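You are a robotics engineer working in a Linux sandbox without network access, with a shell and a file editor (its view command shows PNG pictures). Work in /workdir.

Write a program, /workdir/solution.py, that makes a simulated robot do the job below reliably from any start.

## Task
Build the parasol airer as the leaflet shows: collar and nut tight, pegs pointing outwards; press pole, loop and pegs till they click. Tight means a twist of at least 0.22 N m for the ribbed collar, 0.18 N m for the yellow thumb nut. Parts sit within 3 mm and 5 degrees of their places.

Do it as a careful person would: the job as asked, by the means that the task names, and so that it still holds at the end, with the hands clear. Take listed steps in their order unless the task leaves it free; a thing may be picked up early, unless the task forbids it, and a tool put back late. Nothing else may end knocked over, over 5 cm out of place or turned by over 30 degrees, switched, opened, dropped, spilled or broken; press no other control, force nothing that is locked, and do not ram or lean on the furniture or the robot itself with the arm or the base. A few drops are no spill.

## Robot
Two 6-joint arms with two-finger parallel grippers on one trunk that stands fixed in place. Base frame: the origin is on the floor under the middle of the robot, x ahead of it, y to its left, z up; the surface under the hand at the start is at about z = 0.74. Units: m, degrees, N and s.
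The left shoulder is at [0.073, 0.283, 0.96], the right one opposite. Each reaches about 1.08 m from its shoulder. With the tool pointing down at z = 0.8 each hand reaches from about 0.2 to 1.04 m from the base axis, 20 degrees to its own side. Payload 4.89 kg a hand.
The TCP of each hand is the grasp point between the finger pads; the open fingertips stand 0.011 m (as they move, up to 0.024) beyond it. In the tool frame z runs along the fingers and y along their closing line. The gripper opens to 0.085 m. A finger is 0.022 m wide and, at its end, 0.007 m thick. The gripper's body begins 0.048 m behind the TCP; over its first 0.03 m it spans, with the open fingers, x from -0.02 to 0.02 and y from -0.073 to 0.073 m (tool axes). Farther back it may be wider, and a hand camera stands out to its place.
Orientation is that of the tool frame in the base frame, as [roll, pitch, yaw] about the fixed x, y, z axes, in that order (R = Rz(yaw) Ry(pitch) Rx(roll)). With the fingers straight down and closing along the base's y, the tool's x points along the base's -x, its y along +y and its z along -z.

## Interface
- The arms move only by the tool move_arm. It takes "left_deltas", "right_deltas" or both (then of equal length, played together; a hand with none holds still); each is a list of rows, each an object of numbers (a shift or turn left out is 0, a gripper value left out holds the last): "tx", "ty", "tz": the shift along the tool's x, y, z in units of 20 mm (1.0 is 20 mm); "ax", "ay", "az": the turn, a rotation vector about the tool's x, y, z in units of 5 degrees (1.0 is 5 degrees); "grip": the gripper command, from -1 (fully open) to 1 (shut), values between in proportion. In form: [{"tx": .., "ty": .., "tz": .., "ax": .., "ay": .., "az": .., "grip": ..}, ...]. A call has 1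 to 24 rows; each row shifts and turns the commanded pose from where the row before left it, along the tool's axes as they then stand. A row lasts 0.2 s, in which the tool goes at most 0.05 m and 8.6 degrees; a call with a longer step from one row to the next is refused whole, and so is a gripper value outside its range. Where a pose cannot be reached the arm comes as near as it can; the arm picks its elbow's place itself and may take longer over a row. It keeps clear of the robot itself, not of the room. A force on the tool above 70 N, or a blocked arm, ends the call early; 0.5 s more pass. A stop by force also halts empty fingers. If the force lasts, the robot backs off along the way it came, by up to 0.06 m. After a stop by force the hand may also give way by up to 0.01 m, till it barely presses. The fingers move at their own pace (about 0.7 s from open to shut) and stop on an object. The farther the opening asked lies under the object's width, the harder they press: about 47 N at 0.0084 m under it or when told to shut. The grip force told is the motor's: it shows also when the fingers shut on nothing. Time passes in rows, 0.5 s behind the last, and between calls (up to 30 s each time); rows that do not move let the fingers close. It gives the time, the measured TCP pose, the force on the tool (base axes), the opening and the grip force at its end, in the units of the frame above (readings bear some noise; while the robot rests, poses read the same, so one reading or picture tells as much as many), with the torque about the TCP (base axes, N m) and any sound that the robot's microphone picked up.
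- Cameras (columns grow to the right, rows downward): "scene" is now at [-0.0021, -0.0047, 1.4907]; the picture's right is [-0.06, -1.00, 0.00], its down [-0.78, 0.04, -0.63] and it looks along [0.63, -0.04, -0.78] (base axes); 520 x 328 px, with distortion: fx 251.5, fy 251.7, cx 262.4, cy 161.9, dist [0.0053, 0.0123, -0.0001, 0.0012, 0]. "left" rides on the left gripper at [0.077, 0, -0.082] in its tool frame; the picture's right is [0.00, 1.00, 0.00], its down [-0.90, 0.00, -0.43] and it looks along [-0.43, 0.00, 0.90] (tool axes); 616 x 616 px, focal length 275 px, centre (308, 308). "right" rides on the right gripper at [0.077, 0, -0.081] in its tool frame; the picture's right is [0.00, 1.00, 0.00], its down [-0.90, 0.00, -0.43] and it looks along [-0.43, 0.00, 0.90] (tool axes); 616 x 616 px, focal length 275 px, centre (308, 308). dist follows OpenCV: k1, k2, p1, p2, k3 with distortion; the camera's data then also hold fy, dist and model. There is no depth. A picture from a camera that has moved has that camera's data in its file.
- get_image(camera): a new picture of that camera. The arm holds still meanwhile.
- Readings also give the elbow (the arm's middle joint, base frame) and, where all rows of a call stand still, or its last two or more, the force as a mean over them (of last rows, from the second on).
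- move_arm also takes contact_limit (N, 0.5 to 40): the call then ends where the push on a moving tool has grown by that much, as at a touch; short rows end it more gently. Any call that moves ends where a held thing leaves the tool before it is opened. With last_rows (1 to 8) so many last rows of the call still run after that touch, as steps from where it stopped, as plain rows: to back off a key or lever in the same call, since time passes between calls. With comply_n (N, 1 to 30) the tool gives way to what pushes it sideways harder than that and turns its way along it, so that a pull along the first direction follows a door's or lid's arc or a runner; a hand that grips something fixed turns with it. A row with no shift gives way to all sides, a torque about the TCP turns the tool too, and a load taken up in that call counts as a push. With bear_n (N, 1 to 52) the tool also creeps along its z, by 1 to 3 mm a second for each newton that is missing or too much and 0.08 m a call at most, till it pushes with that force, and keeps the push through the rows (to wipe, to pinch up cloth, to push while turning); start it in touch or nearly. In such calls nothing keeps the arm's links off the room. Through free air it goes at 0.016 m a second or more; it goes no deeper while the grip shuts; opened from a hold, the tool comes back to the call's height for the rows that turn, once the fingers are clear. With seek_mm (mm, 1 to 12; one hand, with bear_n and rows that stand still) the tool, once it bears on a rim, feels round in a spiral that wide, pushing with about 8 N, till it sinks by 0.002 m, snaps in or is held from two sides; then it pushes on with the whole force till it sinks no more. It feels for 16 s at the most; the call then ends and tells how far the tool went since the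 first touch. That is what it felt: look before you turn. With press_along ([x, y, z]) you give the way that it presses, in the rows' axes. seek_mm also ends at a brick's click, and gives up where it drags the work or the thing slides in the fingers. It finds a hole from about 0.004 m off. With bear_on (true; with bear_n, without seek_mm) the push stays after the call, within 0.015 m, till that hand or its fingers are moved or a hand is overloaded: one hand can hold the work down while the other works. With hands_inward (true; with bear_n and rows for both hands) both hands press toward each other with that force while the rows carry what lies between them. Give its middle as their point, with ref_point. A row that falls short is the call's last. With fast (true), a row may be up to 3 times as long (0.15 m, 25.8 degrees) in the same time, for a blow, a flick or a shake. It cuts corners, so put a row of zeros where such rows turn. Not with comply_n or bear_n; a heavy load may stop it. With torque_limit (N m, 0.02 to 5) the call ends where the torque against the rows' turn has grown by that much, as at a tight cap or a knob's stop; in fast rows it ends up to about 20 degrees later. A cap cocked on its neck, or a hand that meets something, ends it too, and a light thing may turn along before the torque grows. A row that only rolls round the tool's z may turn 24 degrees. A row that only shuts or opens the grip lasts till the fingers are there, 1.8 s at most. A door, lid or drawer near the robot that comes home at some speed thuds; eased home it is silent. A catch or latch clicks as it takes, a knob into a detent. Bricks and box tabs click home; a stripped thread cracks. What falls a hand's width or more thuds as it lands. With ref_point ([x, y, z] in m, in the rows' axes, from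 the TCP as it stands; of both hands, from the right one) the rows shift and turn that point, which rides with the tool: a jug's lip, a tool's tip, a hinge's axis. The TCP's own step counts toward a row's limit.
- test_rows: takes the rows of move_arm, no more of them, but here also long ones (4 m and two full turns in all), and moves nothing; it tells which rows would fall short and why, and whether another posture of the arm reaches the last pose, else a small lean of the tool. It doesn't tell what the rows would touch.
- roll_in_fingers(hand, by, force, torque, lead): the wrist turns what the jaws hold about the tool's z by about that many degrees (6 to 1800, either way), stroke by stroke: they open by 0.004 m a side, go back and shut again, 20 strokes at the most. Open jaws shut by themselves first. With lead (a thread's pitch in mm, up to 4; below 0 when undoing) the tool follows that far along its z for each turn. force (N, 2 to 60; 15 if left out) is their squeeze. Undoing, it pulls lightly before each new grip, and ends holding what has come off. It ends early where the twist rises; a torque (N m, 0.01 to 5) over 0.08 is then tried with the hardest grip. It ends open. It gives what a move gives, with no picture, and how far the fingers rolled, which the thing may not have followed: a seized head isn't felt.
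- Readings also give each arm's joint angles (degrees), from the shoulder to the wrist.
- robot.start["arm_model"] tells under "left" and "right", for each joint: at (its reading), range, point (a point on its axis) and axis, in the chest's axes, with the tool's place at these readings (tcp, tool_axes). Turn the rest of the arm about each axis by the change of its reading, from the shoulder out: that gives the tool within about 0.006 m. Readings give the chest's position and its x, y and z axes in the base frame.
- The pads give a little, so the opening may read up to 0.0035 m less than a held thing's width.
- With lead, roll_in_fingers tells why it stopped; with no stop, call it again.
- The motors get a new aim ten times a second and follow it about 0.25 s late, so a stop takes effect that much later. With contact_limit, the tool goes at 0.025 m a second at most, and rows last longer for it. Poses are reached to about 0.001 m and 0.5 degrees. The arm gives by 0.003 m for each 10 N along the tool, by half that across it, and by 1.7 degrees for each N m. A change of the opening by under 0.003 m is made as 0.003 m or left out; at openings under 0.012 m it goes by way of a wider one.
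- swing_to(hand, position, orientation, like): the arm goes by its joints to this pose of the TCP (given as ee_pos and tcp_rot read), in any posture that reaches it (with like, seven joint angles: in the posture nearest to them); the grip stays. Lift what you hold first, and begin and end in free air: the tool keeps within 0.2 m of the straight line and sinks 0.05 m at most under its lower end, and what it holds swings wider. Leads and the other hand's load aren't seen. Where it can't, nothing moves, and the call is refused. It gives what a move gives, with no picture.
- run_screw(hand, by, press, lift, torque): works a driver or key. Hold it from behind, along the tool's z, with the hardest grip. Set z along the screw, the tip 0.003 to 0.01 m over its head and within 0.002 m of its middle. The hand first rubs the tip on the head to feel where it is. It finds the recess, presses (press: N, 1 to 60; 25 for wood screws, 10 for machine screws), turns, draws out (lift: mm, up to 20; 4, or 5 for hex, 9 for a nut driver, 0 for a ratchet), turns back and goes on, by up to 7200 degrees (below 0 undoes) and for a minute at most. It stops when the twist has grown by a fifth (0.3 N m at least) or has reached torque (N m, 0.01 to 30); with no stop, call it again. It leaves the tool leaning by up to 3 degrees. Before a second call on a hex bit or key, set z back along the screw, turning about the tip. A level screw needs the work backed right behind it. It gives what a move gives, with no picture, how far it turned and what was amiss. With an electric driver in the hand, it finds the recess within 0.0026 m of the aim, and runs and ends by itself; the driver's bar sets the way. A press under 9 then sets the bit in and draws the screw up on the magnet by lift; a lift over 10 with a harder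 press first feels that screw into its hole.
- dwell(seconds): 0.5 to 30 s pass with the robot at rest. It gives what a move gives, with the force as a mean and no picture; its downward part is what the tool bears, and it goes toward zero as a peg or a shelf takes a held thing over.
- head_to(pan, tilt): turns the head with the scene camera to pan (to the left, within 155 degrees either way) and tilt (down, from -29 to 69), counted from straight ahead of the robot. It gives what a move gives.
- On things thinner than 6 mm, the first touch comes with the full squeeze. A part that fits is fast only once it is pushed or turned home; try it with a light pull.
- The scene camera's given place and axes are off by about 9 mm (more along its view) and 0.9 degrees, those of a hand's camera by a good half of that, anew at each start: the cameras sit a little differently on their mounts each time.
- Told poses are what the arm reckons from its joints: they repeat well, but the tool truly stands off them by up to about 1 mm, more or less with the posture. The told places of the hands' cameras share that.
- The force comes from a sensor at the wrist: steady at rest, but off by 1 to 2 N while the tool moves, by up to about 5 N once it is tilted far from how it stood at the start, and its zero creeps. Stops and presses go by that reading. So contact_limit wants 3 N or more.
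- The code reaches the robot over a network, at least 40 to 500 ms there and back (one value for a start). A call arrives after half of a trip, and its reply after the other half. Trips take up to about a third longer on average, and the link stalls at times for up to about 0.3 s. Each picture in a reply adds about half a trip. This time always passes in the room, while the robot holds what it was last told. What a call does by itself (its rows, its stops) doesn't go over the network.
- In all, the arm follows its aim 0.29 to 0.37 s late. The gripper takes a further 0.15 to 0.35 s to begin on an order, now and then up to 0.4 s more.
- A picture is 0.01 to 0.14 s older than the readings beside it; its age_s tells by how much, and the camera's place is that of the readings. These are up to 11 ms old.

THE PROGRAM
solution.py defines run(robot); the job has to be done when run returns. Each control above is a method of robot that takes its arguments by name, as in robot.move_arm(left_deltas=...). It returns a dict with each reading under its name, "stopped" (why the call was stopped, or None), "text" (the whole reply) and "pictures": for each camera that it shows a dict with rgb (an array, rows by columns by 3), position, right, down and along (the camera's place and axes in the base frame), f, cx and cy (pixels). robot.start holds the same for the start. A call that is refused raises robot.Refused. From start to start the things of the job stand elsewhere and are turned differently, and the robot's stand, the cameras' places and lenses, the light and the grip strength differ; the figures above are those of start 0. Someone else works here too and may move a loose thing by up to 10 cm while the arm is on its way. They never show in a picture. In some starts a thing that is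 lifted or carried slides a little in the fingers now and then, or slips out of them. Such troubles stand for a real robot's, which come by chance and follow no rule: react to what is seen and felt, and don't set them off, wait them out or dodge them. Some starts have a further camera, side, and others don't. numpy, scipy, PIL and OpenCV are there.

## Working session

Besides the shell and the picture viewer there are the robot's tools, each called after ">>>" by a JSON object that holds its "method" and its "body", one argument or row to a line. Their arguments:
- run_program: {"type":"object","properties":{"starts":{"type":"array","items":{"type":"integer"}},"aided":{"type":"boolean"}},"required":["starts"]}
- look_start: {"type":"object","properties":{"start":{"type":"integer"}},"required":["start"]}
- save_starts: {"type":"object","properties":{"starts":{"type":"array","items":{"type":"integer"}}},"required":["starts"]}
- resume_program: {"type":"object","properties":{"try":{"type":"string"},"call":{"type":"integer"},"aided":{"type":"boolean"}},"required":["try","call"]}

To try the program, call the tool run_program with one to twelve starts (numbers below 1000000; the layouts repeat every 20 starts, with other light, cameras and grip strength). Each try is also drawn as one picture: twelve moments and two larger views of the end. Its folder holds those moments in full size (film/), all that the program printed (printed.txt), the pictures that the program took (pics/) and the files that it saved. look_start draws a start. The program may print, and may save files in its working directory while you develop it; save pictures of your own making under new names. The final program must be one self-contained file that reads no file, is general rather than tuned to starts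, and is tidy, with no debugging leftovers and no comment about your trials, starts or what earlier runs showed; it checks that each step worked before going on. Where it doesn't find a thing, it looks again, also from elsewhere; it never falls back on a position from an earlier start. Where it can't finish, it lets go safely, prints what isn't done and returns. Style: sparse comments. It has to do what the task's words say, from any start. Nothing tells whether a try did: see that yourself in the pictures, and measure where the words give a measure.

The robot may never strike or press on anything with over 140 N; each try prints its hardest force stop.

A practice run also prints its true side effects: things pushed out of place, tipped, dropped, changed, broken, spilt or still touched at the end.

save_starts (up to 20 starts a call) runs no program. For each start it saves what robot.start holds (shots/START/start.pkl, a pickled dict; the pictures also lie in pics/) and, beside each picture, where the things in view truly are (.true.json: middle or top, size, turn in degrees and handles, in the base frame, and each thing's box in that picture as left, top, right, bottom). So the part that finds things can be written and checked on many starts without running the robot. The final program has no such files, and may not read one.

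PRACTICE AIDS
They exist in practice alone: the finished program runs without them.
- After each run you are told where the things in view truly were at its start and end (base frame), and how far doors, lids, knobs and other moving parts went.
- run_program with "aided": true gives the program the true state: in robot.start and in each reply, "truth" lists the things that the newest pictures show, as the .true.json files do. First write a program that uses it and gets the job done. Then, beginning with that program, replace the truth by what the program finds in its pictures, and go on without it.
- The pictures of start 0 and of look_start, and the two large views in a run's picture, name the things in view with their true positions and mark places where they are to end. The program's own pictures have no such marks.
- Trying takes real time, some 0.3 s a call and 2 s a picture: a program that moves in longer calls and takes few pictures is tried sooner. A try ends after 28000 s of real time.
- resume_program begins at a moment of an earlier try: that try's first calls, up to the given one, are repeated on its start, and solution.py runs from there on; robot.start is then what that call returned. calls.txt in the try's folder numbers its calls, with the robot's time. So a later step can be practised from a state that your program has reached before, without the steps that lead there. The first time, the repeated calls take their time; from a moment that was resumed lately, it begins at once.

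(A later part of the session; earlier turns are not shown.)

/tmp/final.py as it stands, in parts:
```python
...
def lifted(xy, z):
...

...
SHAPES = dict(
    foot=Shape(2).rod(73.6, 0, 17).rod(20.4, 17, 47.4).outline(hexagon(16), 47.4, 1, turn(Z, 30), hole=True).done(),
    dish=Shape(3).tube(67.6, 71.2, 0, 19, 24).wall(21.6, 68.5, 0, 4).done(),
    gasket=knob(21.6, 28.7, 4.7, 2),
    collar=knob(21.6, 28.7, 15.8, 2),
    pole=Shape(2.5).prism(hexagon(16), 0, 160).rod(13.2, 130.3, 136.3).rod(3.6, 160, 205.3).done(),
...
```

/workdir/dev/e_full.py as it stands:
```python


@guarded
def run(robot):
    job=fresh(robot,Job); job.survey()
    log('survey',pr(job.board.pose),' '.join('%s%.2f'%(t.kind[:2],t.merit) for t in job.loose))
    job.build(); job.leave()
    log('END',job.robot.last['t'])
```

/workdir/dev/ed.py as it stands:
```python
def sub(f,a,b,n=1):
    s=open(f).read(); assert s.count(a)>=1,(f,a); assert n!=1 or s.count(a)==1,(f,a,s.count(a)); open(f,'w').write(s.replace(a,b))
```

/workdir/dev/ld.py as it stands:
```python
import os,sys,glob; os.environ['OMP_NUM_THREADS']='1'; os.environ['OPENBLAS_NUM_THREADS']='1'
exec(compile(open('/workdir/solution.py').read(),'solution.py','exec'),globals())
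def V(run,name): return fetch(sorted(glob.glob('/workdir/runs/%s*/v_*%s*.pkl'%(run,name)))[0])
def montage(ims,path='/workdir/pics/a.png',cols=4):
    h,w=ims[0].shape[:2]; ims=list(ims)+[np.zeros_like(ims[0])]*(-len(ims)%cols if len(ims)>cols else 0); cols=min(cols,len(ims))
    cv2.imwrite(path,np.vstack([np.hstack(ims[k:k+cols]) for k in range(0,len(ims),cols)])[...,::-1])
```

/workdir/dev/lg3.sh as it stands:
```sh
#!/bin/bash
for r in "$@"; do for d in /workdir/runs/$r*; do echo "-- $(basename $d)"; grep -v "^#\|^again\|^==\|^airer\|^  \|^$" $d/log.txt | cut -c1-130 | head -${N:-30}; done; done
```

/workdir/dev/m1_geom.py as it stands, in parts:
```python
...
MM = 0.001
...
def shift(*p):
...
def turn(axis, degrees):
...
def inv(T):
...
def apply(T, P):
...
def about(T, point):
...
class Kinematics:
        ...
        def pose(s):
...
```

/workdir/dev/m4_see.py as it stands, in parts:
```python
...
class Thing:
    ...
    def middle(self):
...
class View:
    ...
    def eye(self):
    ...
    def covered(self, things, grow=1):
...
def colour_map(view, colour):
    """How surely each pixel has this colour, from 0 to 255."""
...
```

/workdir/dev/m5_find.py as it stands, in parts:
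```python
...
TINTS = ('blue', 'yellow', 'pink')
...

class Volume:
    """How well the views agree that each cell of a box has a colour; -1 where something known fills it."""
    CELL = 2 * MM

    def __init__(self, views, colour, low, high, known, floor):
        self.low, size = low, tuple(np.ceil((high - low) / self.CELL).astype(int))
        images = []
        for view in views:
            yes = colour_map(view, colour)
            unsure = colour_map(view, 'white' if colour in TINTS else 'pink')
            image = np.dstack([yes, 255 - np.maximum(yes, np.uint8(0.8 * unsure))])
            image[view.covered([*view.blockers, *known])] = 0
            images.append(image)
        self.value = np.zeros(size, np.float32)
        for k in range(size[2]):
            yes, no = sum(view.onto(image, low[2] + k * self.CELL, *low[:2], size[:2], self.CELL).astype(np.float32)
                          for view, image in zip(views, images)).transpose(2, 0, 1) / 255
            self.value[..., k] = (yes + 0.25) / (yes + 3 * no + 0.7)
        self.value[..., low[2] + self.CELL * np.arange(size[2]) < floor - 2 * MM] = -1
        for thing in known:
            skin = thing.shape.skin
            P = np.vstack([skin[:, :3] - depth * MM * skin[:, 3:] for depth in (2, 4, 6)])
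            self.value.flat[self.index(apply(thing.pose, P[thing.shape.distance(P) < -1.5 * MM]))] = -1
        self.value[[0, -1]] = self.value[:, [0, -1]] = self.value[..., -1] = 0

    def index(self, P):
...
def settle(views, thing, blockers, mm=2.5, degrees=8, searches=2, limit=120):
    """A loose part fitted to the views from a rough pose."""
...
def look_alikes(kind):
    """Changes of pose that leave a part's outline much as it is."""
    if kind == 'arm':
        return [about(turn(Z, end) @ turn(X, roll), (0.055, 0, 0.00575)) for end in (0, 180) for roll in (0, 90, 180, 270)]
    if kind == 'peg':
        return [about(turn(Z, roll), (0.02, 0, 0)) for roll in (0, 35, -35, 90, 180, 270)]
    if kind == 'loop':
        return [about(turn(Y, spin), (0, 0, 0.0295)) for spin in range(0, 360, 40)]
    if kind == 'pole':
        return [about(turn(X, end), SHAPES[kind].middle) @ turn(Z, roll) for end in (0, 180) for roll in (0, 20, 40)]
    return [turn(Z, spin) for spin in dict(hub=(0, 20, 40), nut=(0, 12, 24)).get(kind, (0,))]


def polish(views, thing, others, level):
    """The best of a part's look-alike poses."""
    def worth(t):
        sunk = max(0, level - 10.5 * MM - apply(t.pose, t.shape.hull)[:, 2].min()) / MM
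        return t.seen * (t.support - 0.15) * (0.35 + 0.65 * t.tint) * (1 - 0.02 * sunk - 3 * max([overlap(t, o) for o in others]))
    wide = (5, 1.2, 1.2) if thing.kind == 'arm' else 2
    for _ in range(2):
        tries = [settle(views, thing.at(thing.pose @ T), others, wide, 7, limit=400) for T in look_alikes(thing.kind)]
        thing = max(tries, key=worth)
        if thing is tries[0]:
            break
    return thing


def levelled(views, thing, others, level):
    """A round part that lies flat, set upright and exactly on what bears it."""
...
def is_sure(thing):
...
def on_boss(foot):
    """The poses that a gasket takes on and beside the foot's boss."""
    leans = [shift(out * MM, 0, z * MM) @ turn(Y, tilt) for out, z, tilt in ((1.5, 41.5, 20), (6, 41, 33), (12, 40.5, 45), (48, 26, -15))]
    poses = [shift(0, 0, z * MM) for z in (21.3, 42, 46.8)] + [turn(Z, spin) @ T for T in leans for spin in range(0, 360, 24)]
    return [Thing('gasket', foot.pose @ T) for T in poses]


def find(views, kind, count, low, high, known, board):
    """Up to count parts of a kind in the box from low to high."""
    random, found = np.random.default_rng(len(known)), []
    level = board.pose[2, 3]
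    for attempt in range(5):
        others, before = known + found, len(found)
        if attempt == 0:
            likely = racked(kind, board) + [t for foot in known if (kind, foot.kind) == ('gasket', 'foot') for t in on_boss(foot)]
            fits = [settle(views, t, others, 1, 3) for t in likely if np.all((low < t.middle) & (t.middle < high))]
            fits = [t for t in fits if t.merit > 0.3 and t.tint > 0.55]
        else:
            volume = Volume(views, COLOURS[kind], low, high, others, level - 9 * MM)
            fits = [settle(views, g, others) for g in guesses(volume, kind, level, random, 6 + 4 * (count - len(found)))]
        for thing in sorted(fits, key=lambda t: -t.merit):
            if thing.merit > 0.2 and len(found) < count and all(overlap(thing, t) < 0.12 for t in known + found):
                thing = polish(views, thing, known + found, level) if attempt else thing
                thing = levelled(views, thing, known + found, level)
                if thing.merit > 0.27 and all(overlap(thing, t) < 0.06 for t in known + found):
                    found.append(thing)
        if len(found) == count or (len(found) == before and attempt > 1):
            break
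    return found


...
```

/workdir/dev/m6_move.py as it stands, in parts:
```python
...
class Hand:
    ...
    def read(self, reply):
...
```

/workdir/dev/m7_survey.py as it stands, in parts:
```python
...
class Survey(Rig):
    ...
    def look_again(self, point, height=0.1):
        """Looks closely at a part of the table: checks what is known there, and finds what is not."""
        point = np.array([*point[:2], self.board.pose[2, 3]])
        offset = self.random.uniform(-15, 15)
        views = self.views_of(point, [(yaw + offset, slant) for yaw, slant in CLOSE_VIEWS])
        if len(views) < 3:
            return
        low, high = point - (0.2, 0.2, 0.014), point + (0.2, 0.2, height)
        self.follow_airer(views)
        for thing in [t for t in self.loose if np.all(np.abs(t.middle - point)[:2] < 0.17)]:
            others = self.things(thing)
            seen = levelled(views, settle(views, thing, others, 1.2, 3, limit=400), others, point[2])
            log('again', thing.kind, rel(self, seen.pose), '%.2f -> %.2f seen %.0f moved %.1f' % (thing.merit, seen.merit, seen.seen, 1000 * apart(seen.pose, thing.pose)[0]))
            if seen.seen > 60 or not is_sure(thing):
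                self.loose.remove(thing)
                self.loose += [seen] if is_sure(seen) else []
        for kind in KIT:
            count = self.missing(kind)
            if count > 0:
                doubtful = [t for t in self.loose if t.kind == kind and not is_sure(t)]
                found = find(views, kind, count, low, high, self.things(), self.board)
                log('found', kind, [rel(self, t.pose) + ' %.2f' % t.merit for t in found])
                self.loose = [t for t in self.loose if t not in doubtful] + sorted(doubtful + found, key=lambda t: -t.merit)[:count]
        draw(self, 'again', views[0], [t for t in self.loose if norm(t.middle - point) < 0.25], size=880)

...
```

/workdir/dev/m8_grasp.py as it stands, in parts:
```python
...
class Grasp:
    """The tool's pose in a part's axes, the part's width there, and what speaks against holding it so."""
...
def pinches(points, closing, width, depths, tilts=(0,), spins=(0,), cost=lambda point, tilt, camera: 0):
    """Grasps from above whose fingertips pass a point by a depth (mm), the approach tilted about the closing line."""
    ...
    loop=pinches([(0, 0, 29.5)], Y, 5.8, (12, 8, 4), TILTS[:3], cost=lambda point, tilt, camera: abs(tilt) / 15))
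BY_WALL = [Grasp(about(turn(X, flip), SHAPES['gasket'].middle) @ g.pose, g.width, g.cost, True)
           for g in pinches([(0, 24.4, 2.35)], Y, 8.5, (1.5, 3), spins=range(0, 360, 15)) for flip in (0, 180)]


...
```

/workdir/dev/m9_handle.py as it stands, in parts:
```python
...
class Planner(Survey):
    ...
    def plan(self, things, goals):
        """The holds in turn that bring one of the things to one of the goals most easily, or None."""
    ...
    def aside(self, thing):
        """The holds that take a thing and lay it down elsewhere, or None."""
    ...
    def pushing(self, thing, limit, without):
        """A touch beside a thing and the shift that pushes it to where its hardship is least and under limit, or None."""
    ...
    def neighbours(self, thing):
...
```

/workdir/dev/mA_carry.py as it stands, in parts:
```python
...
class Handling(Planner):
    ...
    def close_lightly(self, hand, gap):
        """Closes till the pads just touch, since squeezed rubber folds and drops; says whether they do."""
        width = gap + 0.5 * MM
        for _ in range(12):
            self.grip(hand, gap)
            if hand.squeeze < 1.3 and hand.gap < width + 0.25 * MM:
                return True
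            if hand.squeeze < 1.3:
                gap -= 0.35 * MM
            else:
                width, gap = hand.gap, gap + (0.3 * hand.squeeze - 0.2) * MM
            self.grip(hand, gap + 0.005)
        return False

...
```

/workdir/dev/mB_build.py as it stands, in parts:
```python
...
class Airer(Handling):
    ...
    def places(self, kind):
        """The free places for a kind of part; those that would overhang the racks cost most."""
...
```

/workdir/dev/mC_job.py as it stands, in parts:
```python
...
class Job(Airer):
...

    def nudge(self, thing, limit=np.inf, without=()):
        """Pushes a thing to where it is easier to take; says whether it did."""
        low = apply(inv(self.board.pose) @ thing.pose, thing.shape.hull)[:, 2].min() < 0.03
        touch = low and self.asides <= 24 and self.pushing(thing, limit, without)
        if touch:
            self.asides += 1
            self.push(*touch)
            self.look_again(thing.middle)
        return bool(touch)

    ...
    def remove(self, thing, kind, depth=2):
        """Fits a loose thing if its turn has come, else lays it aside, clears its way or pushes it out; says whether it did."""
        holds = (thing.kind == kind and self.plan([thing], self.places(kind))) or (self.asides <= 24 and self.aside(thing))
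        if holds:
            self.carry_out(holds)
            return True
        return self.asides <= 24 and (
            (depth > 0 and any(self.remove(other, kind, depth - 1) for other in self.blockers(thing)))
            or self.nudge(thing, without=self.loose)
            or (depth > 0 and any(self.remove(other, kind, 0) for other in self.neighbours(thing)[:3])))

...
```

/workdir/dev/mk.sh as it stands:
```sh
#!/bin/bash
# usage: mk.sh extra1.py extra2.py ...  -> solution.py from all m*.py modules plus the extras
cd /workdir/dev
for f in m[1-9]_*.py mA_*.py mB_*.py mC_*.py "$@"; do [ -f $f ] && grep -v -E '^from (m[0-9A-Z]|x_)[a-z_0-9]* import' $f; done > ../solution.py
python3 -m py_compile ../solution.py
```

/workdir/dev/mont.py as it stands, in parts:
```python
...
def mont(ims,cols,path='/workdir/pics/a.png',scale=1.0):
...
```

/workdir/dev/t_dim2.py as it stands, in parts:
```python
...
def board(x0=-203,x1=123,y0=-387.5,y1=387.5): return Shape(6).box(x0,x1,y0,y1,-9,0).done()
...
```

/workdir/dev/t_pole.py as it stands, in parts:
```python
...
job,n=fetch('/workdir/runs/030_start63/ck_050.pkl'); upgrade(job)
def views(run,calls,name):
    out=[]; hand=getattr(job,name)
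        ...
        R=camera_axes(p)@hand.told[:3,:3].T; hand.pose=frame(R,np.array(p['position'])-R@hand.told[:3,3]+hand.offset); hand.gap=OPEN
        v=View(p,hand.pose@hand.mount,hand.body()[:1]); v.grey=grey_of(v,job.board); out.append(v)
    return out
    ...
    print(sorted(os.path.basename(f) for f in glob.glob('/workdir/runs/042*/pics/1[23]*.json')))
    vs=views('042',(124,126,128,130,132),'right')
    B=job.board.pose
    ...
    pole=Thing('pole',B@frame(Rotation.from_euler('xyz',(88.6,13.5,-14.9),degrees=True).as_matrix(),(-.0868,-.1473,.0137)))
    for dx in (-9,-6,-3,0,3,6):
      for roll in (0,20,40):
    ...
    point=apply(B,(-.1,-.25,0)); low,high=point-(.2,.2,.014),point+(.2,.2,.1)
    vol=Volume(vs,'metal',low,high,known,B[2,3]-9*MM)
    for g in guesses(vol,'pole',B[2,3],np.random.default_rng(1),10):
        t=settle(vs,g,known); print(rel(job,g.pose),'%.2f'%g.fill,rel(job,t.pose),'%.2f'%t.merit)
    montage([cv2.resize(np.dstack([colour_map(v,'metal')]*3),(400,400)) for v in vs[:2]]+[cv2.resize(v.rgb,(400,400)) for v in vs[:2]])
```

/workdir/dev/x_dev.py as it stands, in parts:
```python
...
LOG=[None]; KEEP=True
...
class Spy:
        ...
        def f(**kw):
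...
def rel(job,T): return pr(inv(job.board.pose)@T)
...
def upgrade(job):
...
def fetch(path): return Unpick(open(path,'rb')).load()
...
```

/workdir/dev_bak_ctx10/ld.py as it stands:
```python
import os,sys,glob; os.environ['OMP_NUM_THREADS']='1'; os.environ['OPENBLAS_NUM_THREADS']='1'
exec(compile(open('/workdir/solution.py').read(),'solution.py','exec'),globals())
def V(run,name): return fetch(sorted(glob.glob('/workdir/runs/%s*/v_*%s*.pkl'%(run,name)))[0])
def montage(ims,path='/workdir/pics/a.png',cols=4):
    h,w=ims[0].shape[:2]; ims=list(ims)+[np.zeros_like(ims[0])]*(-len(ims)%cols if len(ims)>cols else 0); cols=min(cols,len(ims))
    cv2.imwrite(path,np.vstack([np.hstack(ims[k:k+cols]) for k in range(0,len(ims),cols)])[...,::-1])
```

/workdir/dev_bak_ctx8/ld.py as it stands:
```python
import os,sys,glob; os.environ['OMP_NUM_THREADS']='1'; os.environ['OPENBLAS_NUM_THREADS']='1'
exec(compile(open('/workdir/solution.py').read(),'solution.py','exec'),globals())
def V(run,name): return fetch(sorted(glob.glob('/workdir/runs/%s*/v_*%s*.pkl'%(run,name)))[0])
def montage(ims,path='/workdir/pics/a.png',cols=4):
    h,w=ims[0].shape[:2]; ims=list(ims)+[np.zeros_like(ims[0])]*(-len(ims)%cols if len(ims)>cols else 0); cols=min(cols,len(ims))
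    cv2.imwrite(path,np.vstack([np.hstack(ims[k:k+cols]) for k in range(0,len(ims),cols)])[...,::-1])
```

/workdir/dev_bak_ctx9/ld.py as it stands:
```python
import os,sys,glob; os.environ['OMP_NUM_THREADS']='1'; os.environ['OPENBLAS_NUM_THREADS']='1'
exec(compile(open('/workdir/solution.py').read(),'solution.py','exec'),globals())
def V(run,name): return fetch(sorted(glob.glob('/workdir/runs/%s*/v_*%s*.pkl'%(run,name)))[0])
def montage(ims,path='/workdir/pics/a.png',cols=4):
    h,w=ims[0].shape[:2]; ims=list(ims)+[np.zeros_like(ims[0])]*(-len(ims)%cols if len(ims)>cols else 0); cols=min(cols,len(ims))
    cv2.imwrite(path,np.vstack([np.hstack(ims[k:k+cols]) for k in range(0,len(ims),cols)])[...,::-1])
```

View /workdir/pics/a.png

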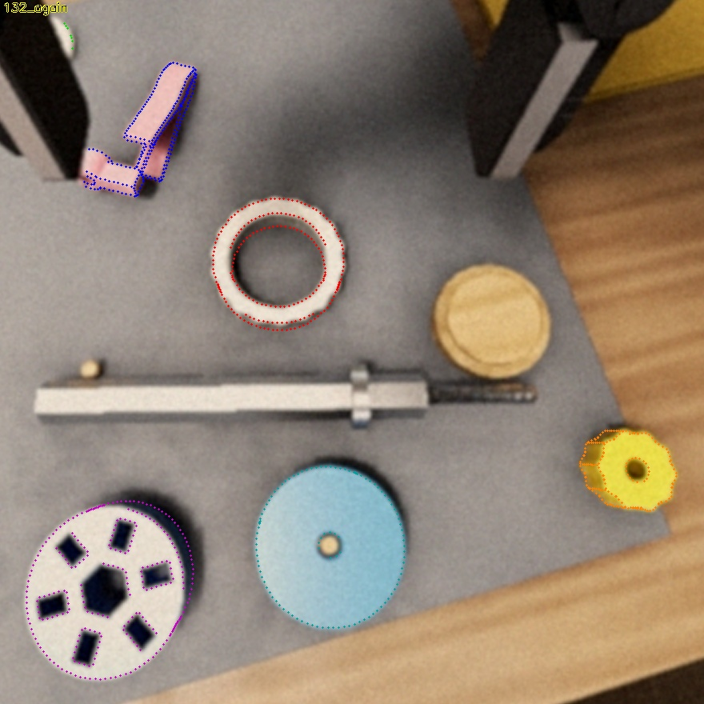

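```bash
cd /workdir/dev; sed -i 's/(124,126,128,130,132)/(125,127,130,132,134)/' t_pole.py; python3 t_pole.py 2>&1 | tail -29 | cut -c1-130
```

```text
['125_right.json', '127_right.json', '130_right.json', '132_right.json', '134_right.json', '138_right.json']
-9 0 (-95.9 -147.0 14.3) (88.6 13.9 -15.1) 0.04 0.05 ov 0.00
-9 20 (-96.4 -147.2 14.4) (88.4 -6.5 -14.8) 0.04 0.05 ov 0.00
-9 40 (-94.8 -147.7 13.3) (88.6 -26.1 -13.9) 0.03 0.04 ov 0.00
-6 0 (-93.6 -147.2 13.9) (88.5 12.6 -15.0) 0.04 0.05 ov 0.00
-6 20 (-94.0 -146.7 14.5) (88.7 -7.0 -14.3) 0.03 0.04 ov 0.00
-6 40 (-94.5 -146.8 14.3) (88.5 -26.2 -13.8) 0.03 0.04 ov 0.00
-3 0 (-91.5 -147.1 14.7) (89.0 13.4 -14.1) 0.03 0.04 ov 0.00
-3 20 (-91.8 -146.9 15.2) (89.2 -6.5 -13.7) 0.03 0.04 ov 0.00
-3 40 (-92.4 -146.8 15.7) (89.2 -26.9 -13.3) 0.04 0.04 ov 0.00
0 0 (-87.8 -147.1 14.4) (88.7 13.6 -14.7) 0.03 0.04 ov 0.00
0 20 (-89.6 -146.7 15.3) (88.8 -6.3 -13.9) 0.03 0.04 ov 0.00
0 40 (-89.8 -146.5 15.9) (89.0 -27.8 -13.2) 0.03 0.04 ov 0.00
3 0 (-81.1 -148.0 12.8) (88.4 13.8 -15.5) 0.03 0.03 ov 0.00
3 20 (-83.0 -147.6 13.3) (88.5 -6.6 -14.6) 0.02 0.03 ov 0.00
3 40 (-82.7 -147.3 13.2) (88.4 -26.5 -14.1) 0.02 0.03 ov 0.00
6 0 (-80.2 -147.4 13.6) (88.6 13.6 -15.1) 0.03 0.03 ov 0.00
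6 20 (-80.3 -147.4 13.6) (88.5 -6.4 -14.7) 0.03 0.03 ov 0.00
6 40 (-80.9 -147.3 14.0) (88.5 -26.7 -13.9) 0.03 0.03 ov 0.00
(-299.2 -135.9 89.2) (92.6 -34.2 60.2) 0.55 (-298.8 -136.3 92.5) (94.5 -35.0 60.0) 0.06
(-305.7 -429.8 52.8) (77.3 6.2 137.3) 0.52 (-303.1 -429.7 44.9) (75.6 -0.1 139.0) 0.13
(-291.3 -38.5 64.5) (84.7 -0.5 -0.1) 0.51 (-294.8 -38.0 73.0) (88.7 1.2 1.5) 0.11
(-312.2 -145.3 60.8) (-80.6 -2.1 -113.1) 0.50 (-312.7 -145.4 58.5) (-79.1 -2.5 -113.3) 0.06
(-291.8 -263.8 35.6) (85.7 22.0 176.5) 0.50 (-295.4 -265.7 42.5) (88.4 22.0 176.7) 0.10
(-164.9 -214.6 88.0) (94.1 -80.7 -136.2) 0.49 (-163.2 -213.1 85.8) (96.6 -82.4 -138.4) 0.04
(-287.2 -102.6 33.8) (92.7 55.4 -0.3) 0.48 (-285.5 -102.5 30.2) (91.9 54.9 -1.2) 0.05
(-137.4 -280.3 73.8) (96.3 -4.2 -137.3) 0.47 (-137.3 -278.5 72.4) (96.0 -4.3 -138.4) 0.06
(-292.1 -210.9 52.2) (81.4 16.7 174.8) 0.47 (-295.1 -211.8 59.7) (83.0 13.0 175.3) 0.07
(-150.6 -263.9 67.4) (-91.2 5.3 48.7) 0.47 (-152.7 -264.4 73.1) (-94.1 5.7 47.4) 0.04
```

View /workdir/pics/a.png

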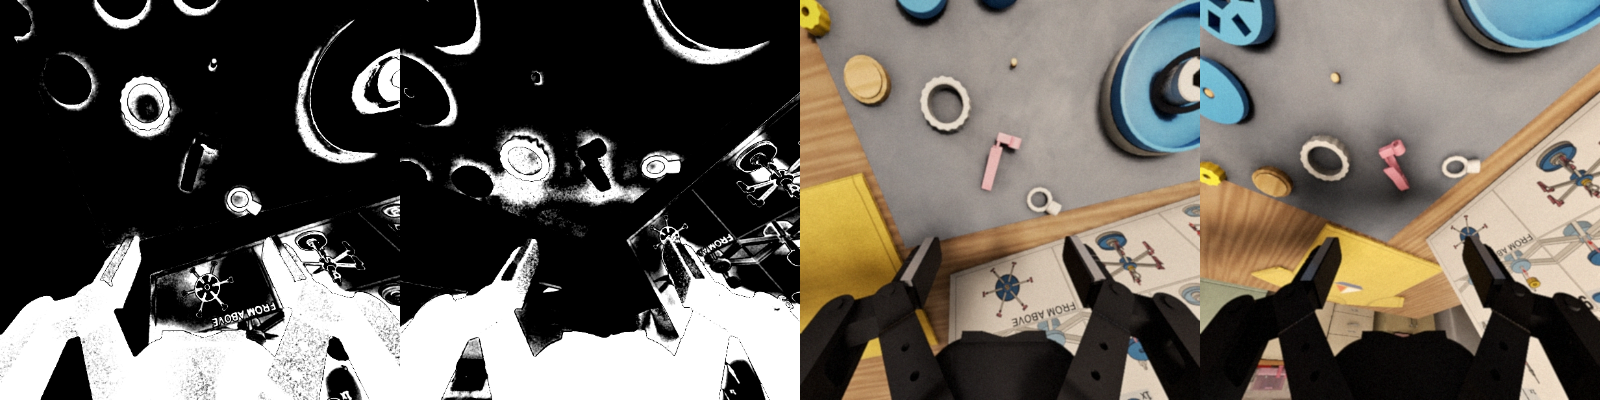

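```bash
cd /workdir/dev; ls /workdir/runs/042*/pics/1[456]*.json | xargs -n1 basename | tr '\n' ' '; sed -i 's/(125,127,130,132,134)/[int(os.path.basename(f)[:3]) for f in sorted(glob.glob("\/workdir\/runs\/042*\/pics\/1[456]*right.json"))[:5]]/' t_pole.py; python3 t_pole.py 2>&1 | tail -28 | cut -c1-130
```

```text
149_right.json 152_right.json 155_right.json 157_right.json 159_right.json 164_left.json 166_left.json 168_left.json -9 0 (-97.4 -147.0 15.5) (88.2 15.4 -14.8) 0.18 0.21 ov 0.00
-9 20 (-96.2 -147.5 12.7) (88.1 -4.5 -14.3) 0.14 0.17 ov 0.00
-9 40 (-97.8 -147.3 17.9) (88.6 -30.0 -13.6) 0.19 0.22 ov 0.00
-6 0 (-97.3 -146.4 15.5) (88.4 15.0 -14.7) 0.17 0.20 ov 0.00
-6 20 (-88.9 -148.3 12.0) (88.0 -5.7 -14.7) 0.16 0.19 ov 0.00
-6 40 (-93.7 -146.8 10.5) (87.6 -24.7 -13.4) 0.13 0.16 ov 0.00
-3 0 (-87.2 -147.8 15.6) (88.6 13.5 -14.9) 0.20 0.23 ov 0.00
-3 20 (-85.8 -147.7 11.7) (88.2 -9.3 -14.2) 0.22 0.26 ov 0.00
-3 40 (-87.6 -146.8 17.5) (87.8 -29.9 -13.1) 0.22 0.25 ov 0.00
0 0 (-86.9 -147.1 15.0) (88.3 15.0 -14.9) 0.20 0.23 ov 0.00
0 20 (-83.6 -148.1 10.0) (87.7 -19.2 -13.6) 0.33 0.38 ov 0.00
0 40 (-83.4 -148.2 9.5) (87.3 -29.8 -13.0) 0.38 0.45 ov 0.00
3 0 (-82.0 -148.6 8.9) (87.3 20.1 -15.7) 0.35 0.41 ov 0.00
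3 20 (-82.9 -148.1 11.0) (88.0 -10.0 -14.1) 0.27 0.32 ov 0.00
3 40 (-83.3 -148.1 9.5) (87.3 -29.9 -13.0) 0.38 0.45 ov 0.00
6 0 (-81.9 -148.6 8.9) (87.3 19.9 -15.8) 0.35 0.41 ov 0.00
6 20 (-79.7 -148.2 13.6) (88.2 -5.9 -14.2) 0.22 0.26 ov 0.00
6 40 (-83.3 -148.1 9.6) (87.3 -30.1 -13.0) 0.38 0.45 ov 0.00
(-291.8 -284.2 88.9) (92.5 -12.3 0.8) 0.59 (-293.3 -284.0 91.7) (90.9 -7.2 0.3) 0.14
(-289.9 -181.1 90.2) (-92.6 5.3 178.4) 0.57 (-291.7 -182.5 92.0) (-93.9 10.3 180.0) 0.07
(-290.9 -465.5 86.3) (-91.5 57.4 -2.7) 0.55 (-290.6 -466.7 90.9) (-89.6 62.5 0.4) 0.18
(-286.5 -433.5 82.2) (-87.3 -5.3 1.8) 0.53 (-290.9 -433.9 90.7) (-89.9 1.4 0.6) 0.14
(-293.2 -311.1 86.6) (91.9 0.7 0.5) 0.52 (-294.7 -311.5 89.6) (90.2 2.0 0.1) 0.16
(-287.2 -378.4 86.0) (-91.0 44.4 -0.1) 0.51 (-291.1 -378.3 92.9) (-95.7 45.8 -5.2) 0.07
(-287.5 -199.6 79.9) (-86.3 -58.6 177.1) 0.54 (-281.3 -199.6 76.1) (-82.8 -59.0 171.7) 0.06
(-297.7 -106.6 83.7) (88.4 57.8 4.1) 0.49 (-294.1 -107.8 79.2) (85.5 58.6 0.8) 0.07
(-293.4 -263.4 89.9) (-92.5 5.4 -178.2) 0.53 (-294.3 -264.7 90.3) (-89.6 -1.0 -178.3) 0.14
(-290.4 -424.8 82.9) (-85.1 59.2 4.1) 0.53 (-294.5 -427.1 88.8) (-88.8 57.5 -0.1) 0.13
```

View /workdir/pics/a.png

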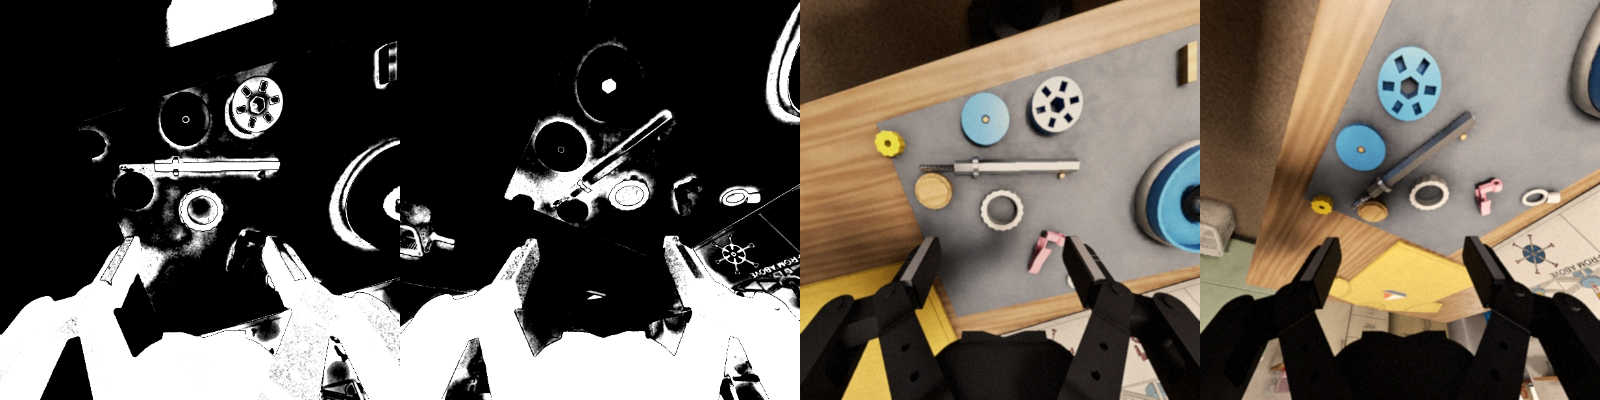

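```bash
cd /workdir/dev; grep -n "board=" m3_parts.py | cut -c1-200; python3 - <<'E'
from ed import sub
sub('m5_find.py','''    def __init__(self, views, colour, low, high, known, floor):
        self.low, size = low, tuple(np.ceil((high - low) / self.CELL).astype(int))
        images = []
''','''    def __init__(self, views, colour, low, high, known, board):
        self.low, size = low, tuple(np.ceil((high - low) / self.CELL).astype(int))
        images, floor = [], board.pose[2, 3] - 9 * MM
''')
sub('m5_find.py','''            image[view.covered([*view.blockers, *known])] = 0
''','''            image[view.covered([*view.blockers, *known])] = 0
            if colour not in TINTS:
                image[off_table(view, board), 0] = 0
''')
sub('m5_find.py','''class Volume:''','''def off_table(view, board):
    """The pixels that look past the table's top, where anything may be black, white or grey."""
    T = inv(board.pose) @ view.pose
    rays = lifted((np.indices(view.rgb.shape[:2])[::-1].reshape(2, -1).T - view.centre) / view.f, 1) @ T[:3, :3].T
    x, y = (T[:2, 3] - rays[:, :2] * T[2, 3] / np.minimum(rays[:, 2:], -1e-3)).T
    return ((x < -0.245) | (x > 0.35) | (y > 0.47) | (y < -0.8)).reshape(view.rgb.shape[:2])


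class Volume:''')
sub('m5_find.py','''low, high, others, level - 9 * MM)''','''low, high, others, board)''')
sub('m7_survey.py','''            seen = levelled(views, settle(views, thing, others, 1.2, 3, limit=400), others, point[2])
''','''            seen = settle(views, thing, others, 1.2, 3, limit=400)
            if seen.seen > 60 and not is_sure(seen):
                seen = polish(views, seen, others, point[2])
            seen = levelled(views, seen, others, point[2])
''')
s=open('t_pole.py').read()
a=s.index('    for dx in'); b=s.index('    point=')
s=s[:a]+"    t=polish(vs,settle(vs,pole,known,1.2,3,limit=400),known,B[2,3]); print(rel(job,t.pose),t.merit)\n"+s[b:]
s=s.replace("B[2,3]-9*MM)","job.board)").replace("    montage([cv2.resize(np.dstack([colour_map(v,'metal')]*3),(400,400)) for v in vs[:2]]+[cv2.resize(v.rgb,(400,400)) for v in vs[:2]])",
"    print([(rel(job,t.pose),t.merit) for t in find(vs,'pole',1,low,high,known,job.board)])\n    montage([cv2.resize(v.rgb//np.uint8(1+2*off_table(v,job.board))[...,None]+np.uint8(off_table(v,job.board)[...,None]*[0,0,90]),(300,300)) for v in vs[:4]])")
open('t_pole.py','w').write(s)
E
./mk.sh x_dev.py e7.py; python3 t_pole.py 2>&1 | tail -12 | cut -c1-130
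```

```text
81:    board=Shape(6).box(-203.4, 123.6, -388.3, 388.3, -9, 0).done(),
(-83.3 -148.3 8.9) (87.0 -30.8 -12.8) 0.3845303389556135
(-87.0 -149.5 -4.0) (-84.5 -9.6 167.5) 0.32 (-83.2 -148.8 4.2) (-85.7 -18.5 164.2) 0.34
(-133.3 -356.9 -2.1) (-87.4 55.2 -10.5) 0.32 (-135.5 -356.1 -0.7) (-86.9 56.4 -10.9) 0.18
(83.0 -61.3 -6.1) (67.6 -10.5 -73.9) 0.29 (83.1 -59.7 -4.2) (69.3 -10.1 -73.9) 0.07
(169.6 -55.0 6.7) (88.4 76.0 -83.7) 0.29 (169.9 -53.8 7.9) (88.7 75.4 -83.2) 0.07
(-171.8 -97.8 27.3) (-146.5 80.7 -140.1) 0.29 (-171.8 -98.2 26.8) (-143.6 80.7 -136.8) 0.05
(-135.0 -313.0 -3.6) (86.7 -31.8 163.6) 0.28 (-130.4 -314.2 -3.8) (86.4 -25.2 165.5) 0.19
(122.4 -139.8 -4.2) (80.4 69.0 -123.3) 0.28 (121.6 -140.7 -5.2) (79.8 68.4 -124.8) 0.09
(158.8 -71.4 6.7) (70.8 80.3 -106.4) 0.28 (159.1 -73.9 5.1) (70.7 81.4 -107.7) 0.07
(-139.8 -130.1 15.0) (-106.4 78.0 -88.3) 0.28 (-139.6 -129.1 16.5) (-103.6 77.2 -84.5) 0.05
(112.1 -20.1 -6.1) (85.5 -31.3 -56.5) 0.28 (109.4 -15.2 -0.8) (87.0 -29.7 -55.4) 0.06
[('(-79.9 -135.0 8.2) (86.9 -30.4 -12.8)', np.float64(0.28931965538928955))]
```

View /workdir/pics/a.png

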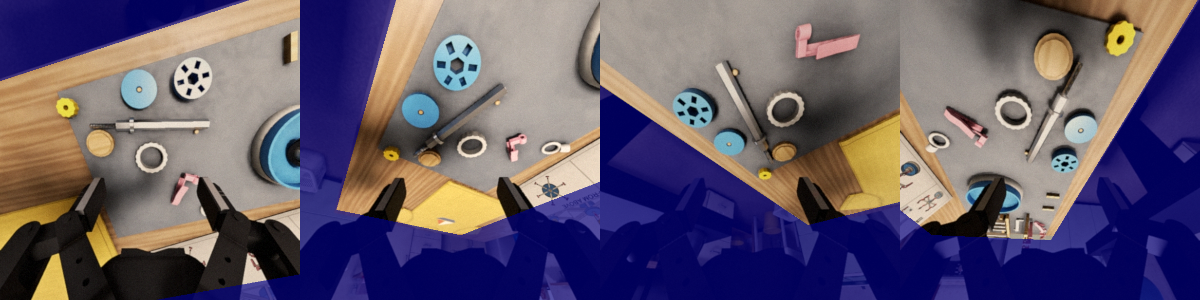

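```bash
cd /workdir/dev; python3 - <<'E'
from ed import sub
sub('m5_find.py','''        return [about(turn(X, end), SHAPES[kind].middle) @ turn(Z, roll) for end in (0, 180) for roll in (0, 20, 40)]
''','''        ways = [up @ turn(Z, roll) for up in (np.eye(4), about(turn(X, 180), SHAPES[kind].middle)) for roll in (0, 20, 40)]
        return ways + [shift(0, 0, mm * MM) for mm in (-16, -8, 8, 16)]
'''.replace('up @','end @').replace('for up in','for end in'))
sub('m5_find.py','''    wide = (5, 1.2, 1.2) if thing.kind == 'arm' else 2
    for _ in range(2):''','''    wide = dict(arm=(5, 1.2, 1.2), pole=(2, 2, 4)).get(thing.kind, 2)
    for _ in range(3 if thing.kind == 'pole' else 2):''')
sub('m8_grasp.py','''BY_WALL = [Grasp(about(turn(X, flip), SHAPES['gasket'].middle) @ g.pose, g.width, g.cost, True)
           for g in pinches([(0, 24.4, 2.35)], Y, 8.5, (1.5, 3), spins=range(0, 360, 15)) for flip in (0, 180)]
''','''BY_WALL = [Grasp(shift(0, 0, 2.35 * MM) @ turn(X, flip) @ turn(Z, spin) @ shift(0, 24.4 * MM, 0) @ turn(X, skew) @ g.pose, g.width, g.cost + abs(skew) / 20, True)
           for g in pinches([(0, 0, 0)], Y, 8.5, (1.5, 3)) for flip in (0, 180) for spin in range(0, 360, 15) for skew in (0, 12, -12, 24, -24)]
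''')
sub('mC_job.py','''        low = apply(inv(self.board.pose) @ thing.pose, thing.shape.hull)[:, 2].min() < 0.03
        touch = low and self.asides <= 24 and self.pushing(thing, limit, without)
''','''        touch = self.is_low(thing) and self.asides <= 24 and self.pushing(thing, limit, without)
''')
sub('mC_job.py','''    def nudge(self''','''    def is_low(self, thing):
        return thing.middle[2] < self.board.pose[2, 3] + 0.035

    def nudge(self''')
sub('mC_job.py','''(depth > 0 and any(self.remove(other, kind, 0) for other in self.neighbours(thing)[:3])))''',
'''(depth > 0 and self.is_low(thing) and any(self.remove(other, kind, 0) for other in self.neighbours(thing)[:3])))''')
E
./mk.sh x_dev.py e7.py; python3 t_pole.py 2>&1 | tail -1 | cut -c1-130; cat > t_wall.py <<'E'
from ld import *
job,n=fetch('/workdir/runs/030_start63/ck_050.pkl'); upgrade(job); job.built=job.built[:2]; B=job.board.pose
LOG[0]=sys.stdout
for t in on_boss(job.built[0])[3::5]:
    t0=time.time(); h=job.plan([t],job.places('gasket')) or job.aside(t)
    print(rel(job,t.pose),h and ' | '.join('%s %.1f o%.0f'%(x.hand.name,x.cost,x.opening*1000) for x in h),'%.0fs'%(time.time()-t0))
E
python3 t_wall.py; grep -n "mid\b\|middle" m2_shape.py | head -3
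```

```text
[('(-83.3 -148.3 8.9) (87.0 -30.7 -12.8)', np.float64(0.3842302427782369))]
(1.8 0.3 41.5) (0.0 20.0 -0.0) right 1.5 o24 | right 1.3 o24 1s
(-0.5 1.6 41.5) (-0.0 20.0 120.0) right 1.5 o24 | right 1.3 o24 1s
(-0.5 -1.0 41.5) (-0.0 20.0 -120.0) left 1.5 o24 | left 1.3 o24 1s
(6.3 0.3 41.0) (0.0 33.0 -0.0) right 1.6 o24 | right 1.3 o24 1s
(-2.7 5.5 41.0) (-0.0 33.0 120.0) right 1.6 o24 | right 1.3 o24 1s
(-2.7 -4.9 41.0) (-0.0 33.0 -120.0) left 1.6 o24 | left 1.3 o24 1s
(12.3 0.3 40.5) (0.0 45.0 -0.0) right 1.7 o24 | right 1.3 o24 1s
(-5.7 10.7 40.5) (-0.0 45.0 120.0) right 1.7 o24 | right 1.3 o24 1s
(-5.7 -10.1 40.5) (-0.0 45.0 -120.0) left 1.7 o24 | left 1.3 o24 1s
(48.3 0.3 26.0) (0.0 -15.0 -0.0) None 1s
(-23.7 41.9 26.0) (-0.0 -15.0 120.0) None 1s
(-23.7 -41.3 26.0) (-0.0 -15.0 -120.0) None 1s
109:        self.middle = (corners.min(0) + corners.max(0)) / 2
110:        self.radius = norm(corners - self.middle).max()
```

```bash
cd /workdir/dev; python3 - <<'E'
from ed import sub
sub('mC_job.py','''        return thing.middle[2] < self.board.pose[2, 3] + 0.035
''','''        return apply(inv(self.board.pose) @ thing.pose, thing.shape.hull)[:, 2].min() < 0.02
''')
sub('m5_find.py','(48, 26, -15)','(49, 29.3, -16)')
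E
./mk.sh x_dev.py e7.py; python3 t_wall.py | tail -3; grep -n "dish=" m3_parts.py | cut -c1-200
```

```text
(49.3 0.3 29.3) (0.0 -16.0 -0.0) left 0.6 o24 | left -1.4 o24 2s
(-24.2 42.7 29.3) (-0.0 -16.0 120.0) left 0.6 o24 | left -1.4 o24 2s
(-24.2 -42.1 29.3) (-0.0 -16.0 -120.0) right 0.6 o24 | right -1.5 o24 2s
69:    dish=Shape(3).tube(67.6, 71.2, 0, 19, 24).wall(21.6, 68.5, 0, 4).done(),
```

>>> {"method": "resume_program", "body": {
  "try": "030_start63",
  "call": 50
}}

```text
start 63: the program ran to its end; ended at 328 s after 109 calls; force stops 0; side effects: none; picture: runs/044_start63/film.png
truly, at the start (base frame, m): drip dish middle [0.67, -0.285, 0.758], turned -90.0 degrees; dish gasket middle [0.535, -0.335, 0.761], turned -90.0 degrees; slotted hub middle [0.475, -0.155, 0.76], turned -90.0 degrees; airer arm middle [0.675, 0.372, 0.77], turned 0.0 degrees; airer arm middle [0.675, 0.335, 0.77], turned 0.0 degrees; airer arm middle [0.568, 0.263, 0.755], turned 90.0 degrees; airer arm middle [0.675, 0.261, 0.77], turned 0.0 degrees; airer arm middle [0.675, 0.224, 0.77], turned 0.0 degrees; airer arm middle [0.675, 0.187, 0.77], turned 0.0 degrees; clamp disc middle [0.467, -0.24, 0.761], turned -90.0 degrees; ribbed collar middle [0.634, -0.152, 0.757], turned -34.0 degrees; six-sided pole middle [0.47, 0.007, 0.769], turned 97.0 degrees; clip-on peg middle [0.515, 0.378, 0.756], turned -175.0 degrees; clip-on peg middle [0.445, 0.362, 0.756], turned 20.0 degrees; clip-on peg middle [0.527, 0.298, 0.795], turned -180.0 degrees; clip-on peg middle [0.482, 0.255, 0.756], turned -133.0 degrees
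truly, at the end (base frame, m): drip dish middle [0.635, 0.011, 0.776], turned -97.0 degrees; dish gasket middle [0.636, 0.01, 0.772], turned -77.0 degrees; slotted hub middle [0.475, -0.155, 0.76], turned -90.0 degrees; airer arm middle [0.675, 0.372, 0.77], turned 0.0 degrees; airer arm middle [0.675, 0.335, 0.77], turned 0.0 degrees; airer arm middle [0.568, 0.263, 0.755], turned 90.0 degrees; airer arm middle [0.675, 0.261, 0.77], turned 0.0 degrees; airer arm middle [0.675, 0.224, 0.77], turned 0.0 degrees; airer arm middle [0.675, 0.187, 0.77], turned 0.0 degrees; clamp disc middle [0.467, -0.24, 0.761], turned -90.0 degrees; ribbed collar middle [0.634, -0.152, 0.757], turned -34.0 degrees; six-sided pole middle [0.47, 0.007, 0.769], turned 97.0 degrees; clip-on peg middle [0.515, 0.378, 0.756], turned -175.0 degrees; clip-on peg middle [0.445, 0.362, 0.756], turned 20.0 degrees; clip-on peg middle [0.527, 0.298, 0.795], turned -180.0 degrees; clip-on peg middle [0.482, 0.255, 0.756], turned -133.0 degrees
Hitch: the gasket does not lie on the dish
Hitch: the gasket is not held as it was
```

```bash
/workdir/dev/lg3.sh 044
```

```text
-- 044_start63
/workdir/runs/030_start63/ck_050.pkl [0. 0. 0.]
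gasket at 29.5
TROUBLE Trouble('the gasket does not lie on the dish') 
found gasket ['(1.7 -5.9 41.0) (5.3 39.0 -71.6) 0.53']
plan gasket (1.7 -5.9 41.0) (5.3 39.0 -71.6) right 1.62 w8 o24 (-4.0 4.4 80.4) (164.8 4.1 -165.0) | right 1.31 w8 o24 (-61.2 -240.
pre gasket (-0.2 1.2 -0.0) (0.5 0.2 1.0) 0.49 147
found nut ['(-172.9 -377.5 -0.0) (-0.0 -0.0 50.8) 0.36']
found gasket ['(-51.2 -255.1 -0.0) (0.0 -0.0 -10.1) 0.59']
plan gasket (-51.2 -255.1 -0.0) (0.0 -0.0 -10.1) right 0.88 w57 o73 (-51.2 -255.1 20.8) (-180.0 0.0 -160.1) | right 0.79 w57 o67 (
pre gasket (0.1 0.2 -0.2) (-0.2 0.9 0.0) 0.55 173
held gasket (-0.8 -0.0 -0.3) (0.1 -0.8 0.0) 0.10 300
TROUBLE Trouble('the gasket is not held as it was') 
found disc ['(-166.9 -249.7 7.5) (0.0 -0.0 0.0) 0.40']
found nut ['(-173.0 -377.2 -0.0) (0.0 0.0 -164.9) 0.34']
found disc []
found nut []
plan gasket (-51.5 -255.4 -0.0) (0.0 -0.0 -59.9) right 0.88 w57 o73 (-51.5 -255.4 20.8) (180.0 0.0 -179.9) | right 0.79 w57 o67 (0
pre gasket (-0.2 -0.2 -0.1) (-0.0 0.6 -0.0) 0.56 173
held gasket (-0.0 -0.0 -0.2) (-0.2 -1.7 -0.0) 0.44 310
goal (0.2 -0.1 0.0) (-0.0 0.0 -0.0) 0.59 108
held gasket (-0.3 0.0 1.1) (0.5 1.8 0.0) 0.52 137
gasket leans (3.4 0.5 -0.0)
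held gasket (-0.1 0.1 0.4) (0.3 -0.6 -0.0) 0.58 129
gasket leans (2.8 0.8 0.0)
held gasket (-0.4 0.0 -0.1) (-0.0 0.9 -0.0) 0.58 126
gasket leans (3.7 0.8 -0.0)
gasket at 0.6
gasket at 0.9
after gasket (0.0 0.7 -0.1) (-0.0 -0.0 0.0) 0.66 110
END [True]
```

```bash
cd /workdir; awk '/^plan gasket/{f=1;printf "\n[" } /^held gasket/{f=0} f&&/ n1 /{printf "%s ",$NF}' runs/044_start63/log.txt | cut -c1-200; echo; grep -A12 "^plan gasket (-51.2" runs/044_start63/log.txt | cut -c1-120 | sed -n 4,9p
```

```text
[g24.1/0 g10.5/45 g24.1/0 g85.1/0 
[g73.8/0 g56.7/1 g60.5/0 g55.6/1 
[g73.1/0 g56.3/1 

pre gasket (0.1 0.2 -0.2) (-0.2 0.9 0.0) 0.55 173
#92 t196 n12 contact_limit=10 R p(-51.0 -255.3 20.3) e(0.6 -0.5 -0.4) 0.2 F(-2 1 -0) M(-0.17 -0.17 -0.02) g73.8/0 
#93 t198 n1  R p(-51.1 -255.4 20.5) e(0.5 -0.6 -0.2) 0.1 F(-1 0 0) M(-0.09 -0.09 -0.02) g56.7/1 
#94 t199 n1  R p(-51.1 -255.3 20.5) e(0.5 -0.5 -0.2) 0.2 F(-1 1 -0) M(-0.11 -0.07 -0.02) g60.5/0 
#95 t200 n1  R p(-51.1 -255.4 20.6) e(0.5 -0.6 -0.1) 0.1 F(-1 1 0) M(-0.15 -0.07 -0.02) g55.6/1 
#96 t203 n7 contact_limit=12 R p(-51.8 -255.3 52.1) e(-0.2 -0.5 -0.6) 0.2 F(-1 2 0) M(-0.24 -0.05 -0.03) g55.3/0 
```

```bash
cd /workdir/dev; sed -i 's/width = gap + 0.5 \* MM/width = gap + 0.75 * MM/' mA_carry.py; ./mk.sh x_dev.py e_full.py; sed -n '483,512p' ../runs/030_start74/log.txt | grep -v "^again\|^airer" | cut -c1-150 | head -16; sed -n 725,731p ../runs/030_start74/log.txt | cut -c1-100;  python3 - <<'E'
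import glob; from mont import mont; from PIL import Image
F=sorted(glob.glob('/workdir/runs/030_start74/o_*again*'))
print([f[-13:-10] for f in F])
mont([Image.open(f) for f in (F[-12],F[-3])],2,scale=.8)
E
```

```text
push peg (-77.1 210.7 16.1) (81.2 0.7 32.2) (3.2 -87.9 0.0) left (-75.5 295.2 29.1) (180.0 -20.0 -177.7)
#382 t1021 n1  L p(-0.9 0.6 310.3) e(0.1 0.2 0.3) 0.0 F(1 0 0) M(-0.07 0.06 0.01) g0.0/37 
#383 t1024 n9  L p(-57.4 296.0 75.8) e(0.3 -0.0 -0.3) 0.3 F(1 -1 -0) M(0.01 0.19 -0.06) g0.0/37 
#384 t1028 n12 contact_limit=10 L p(-74.8 295.5 29.4) e(-0.0 0.1 0.3) 0.3 F(1 -0 0) M(-0.04 0.19 -0.04) g0.0/37 
#385 t1032 n18 contact_limit=8 L p(-71.2 202.3 29.1) e(0.1 -0.2 0.0) 0.3 F(2 1 0) M(-0.11 0.29 -0.03) g0.0/36 
#386 t1034 n2  L p(-71.8 207.0 28.8) e(-0.3 -0.3 -0.3) 0.3 F(1 -0 -0) M(-0.02 0.21 -0.05) g0.0/37 
#387 t1036 n5  L p(-54.8 207.4 75.9) e(-0.0 -0.3 0.1) 0.0 F(1 -0 -1) M(-0.04 0.21 -0.08) g0.0/37 
#388 t1038 n8  L p(-31.7 137.7 194.7) e(0.3 -0.9 -0.1) 0.2 F(1 0 -0) M(-0.10 0.14 -0.02) g0.0/37 
#389 t1040 n1  L p(-31.7 138.0 194.8) e(0.3 -0.6 -0.0) 0.1 F(1 0 0) M(-0.09 0.14 -0.01) g85.1/0 
#391 t1042 n5  L p(-100.2 165.0 151.4) e(0.1 -0.3 0.5) 0.2 F(1 0 1) M(0.02 0.16 0.00) g85.1/0 
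#393 t1045 n7  L p(-58.0 191.4 194.9) e(0.3 0.1 -0.2) 0.1 F(1 -1 0) M(0.08 0.17 -0.07) g85.1/0 
#395 t1049 n15  L p(-51.6 83.1 238.0) e(-0.1 -0.1 -0.4) 0.2 F(0 1 -0) M(-0.20 0.08 0.01) g85.1/0 
#397 t1052 n7  L p(-142.4 101.6 236.6) e(-0.1 -0.1 0.8) 0.1 F(0 2 0) M(-0.23 0.06 -0.01) g85.1/0 
found peg ['(-65.9 133.0 15.5) (80.6 -1.1 41.0) 0.53']
== checkpoint 398 call 398
urgent [('peg', '(-75 159 12)')]
#597 t1517 n2  R p(8.8 131.1 212.8) e(0.6 0.3 6.0) 0.3 F(-0 -1 11) M(-0.03 -0.19 0.06) g13.3/45 hear
#598 t1518 swing_to position=[0.65 0.04 0.96] like=[ 28.5  37.    0.   67.3 103.8  92.2 -59. ] orien
#599 t1520 n1  R p(8.9 130.9 212.4) e(0.1 -0.2 -0.4) 0.1 F(-1 -1 -0) M(0.08 -0.18 0.03) g23.1/0 
#600 t1522 n5  R p(8.3 132.5 262.5) e(-0.1 -0.2 0.1) 0.0 F(-1 -0 0) M(0.02 -0.10 0.01) g23.1/0 
== checkpoint 600 call 600
urgent [('peg', '(-84 151 12)')]
TROUBLE Trouble('there is no way to take the peg') 
['398', '415', '432', '612', '622', '633', '643', '653', '663', '674', '684', '706']
```

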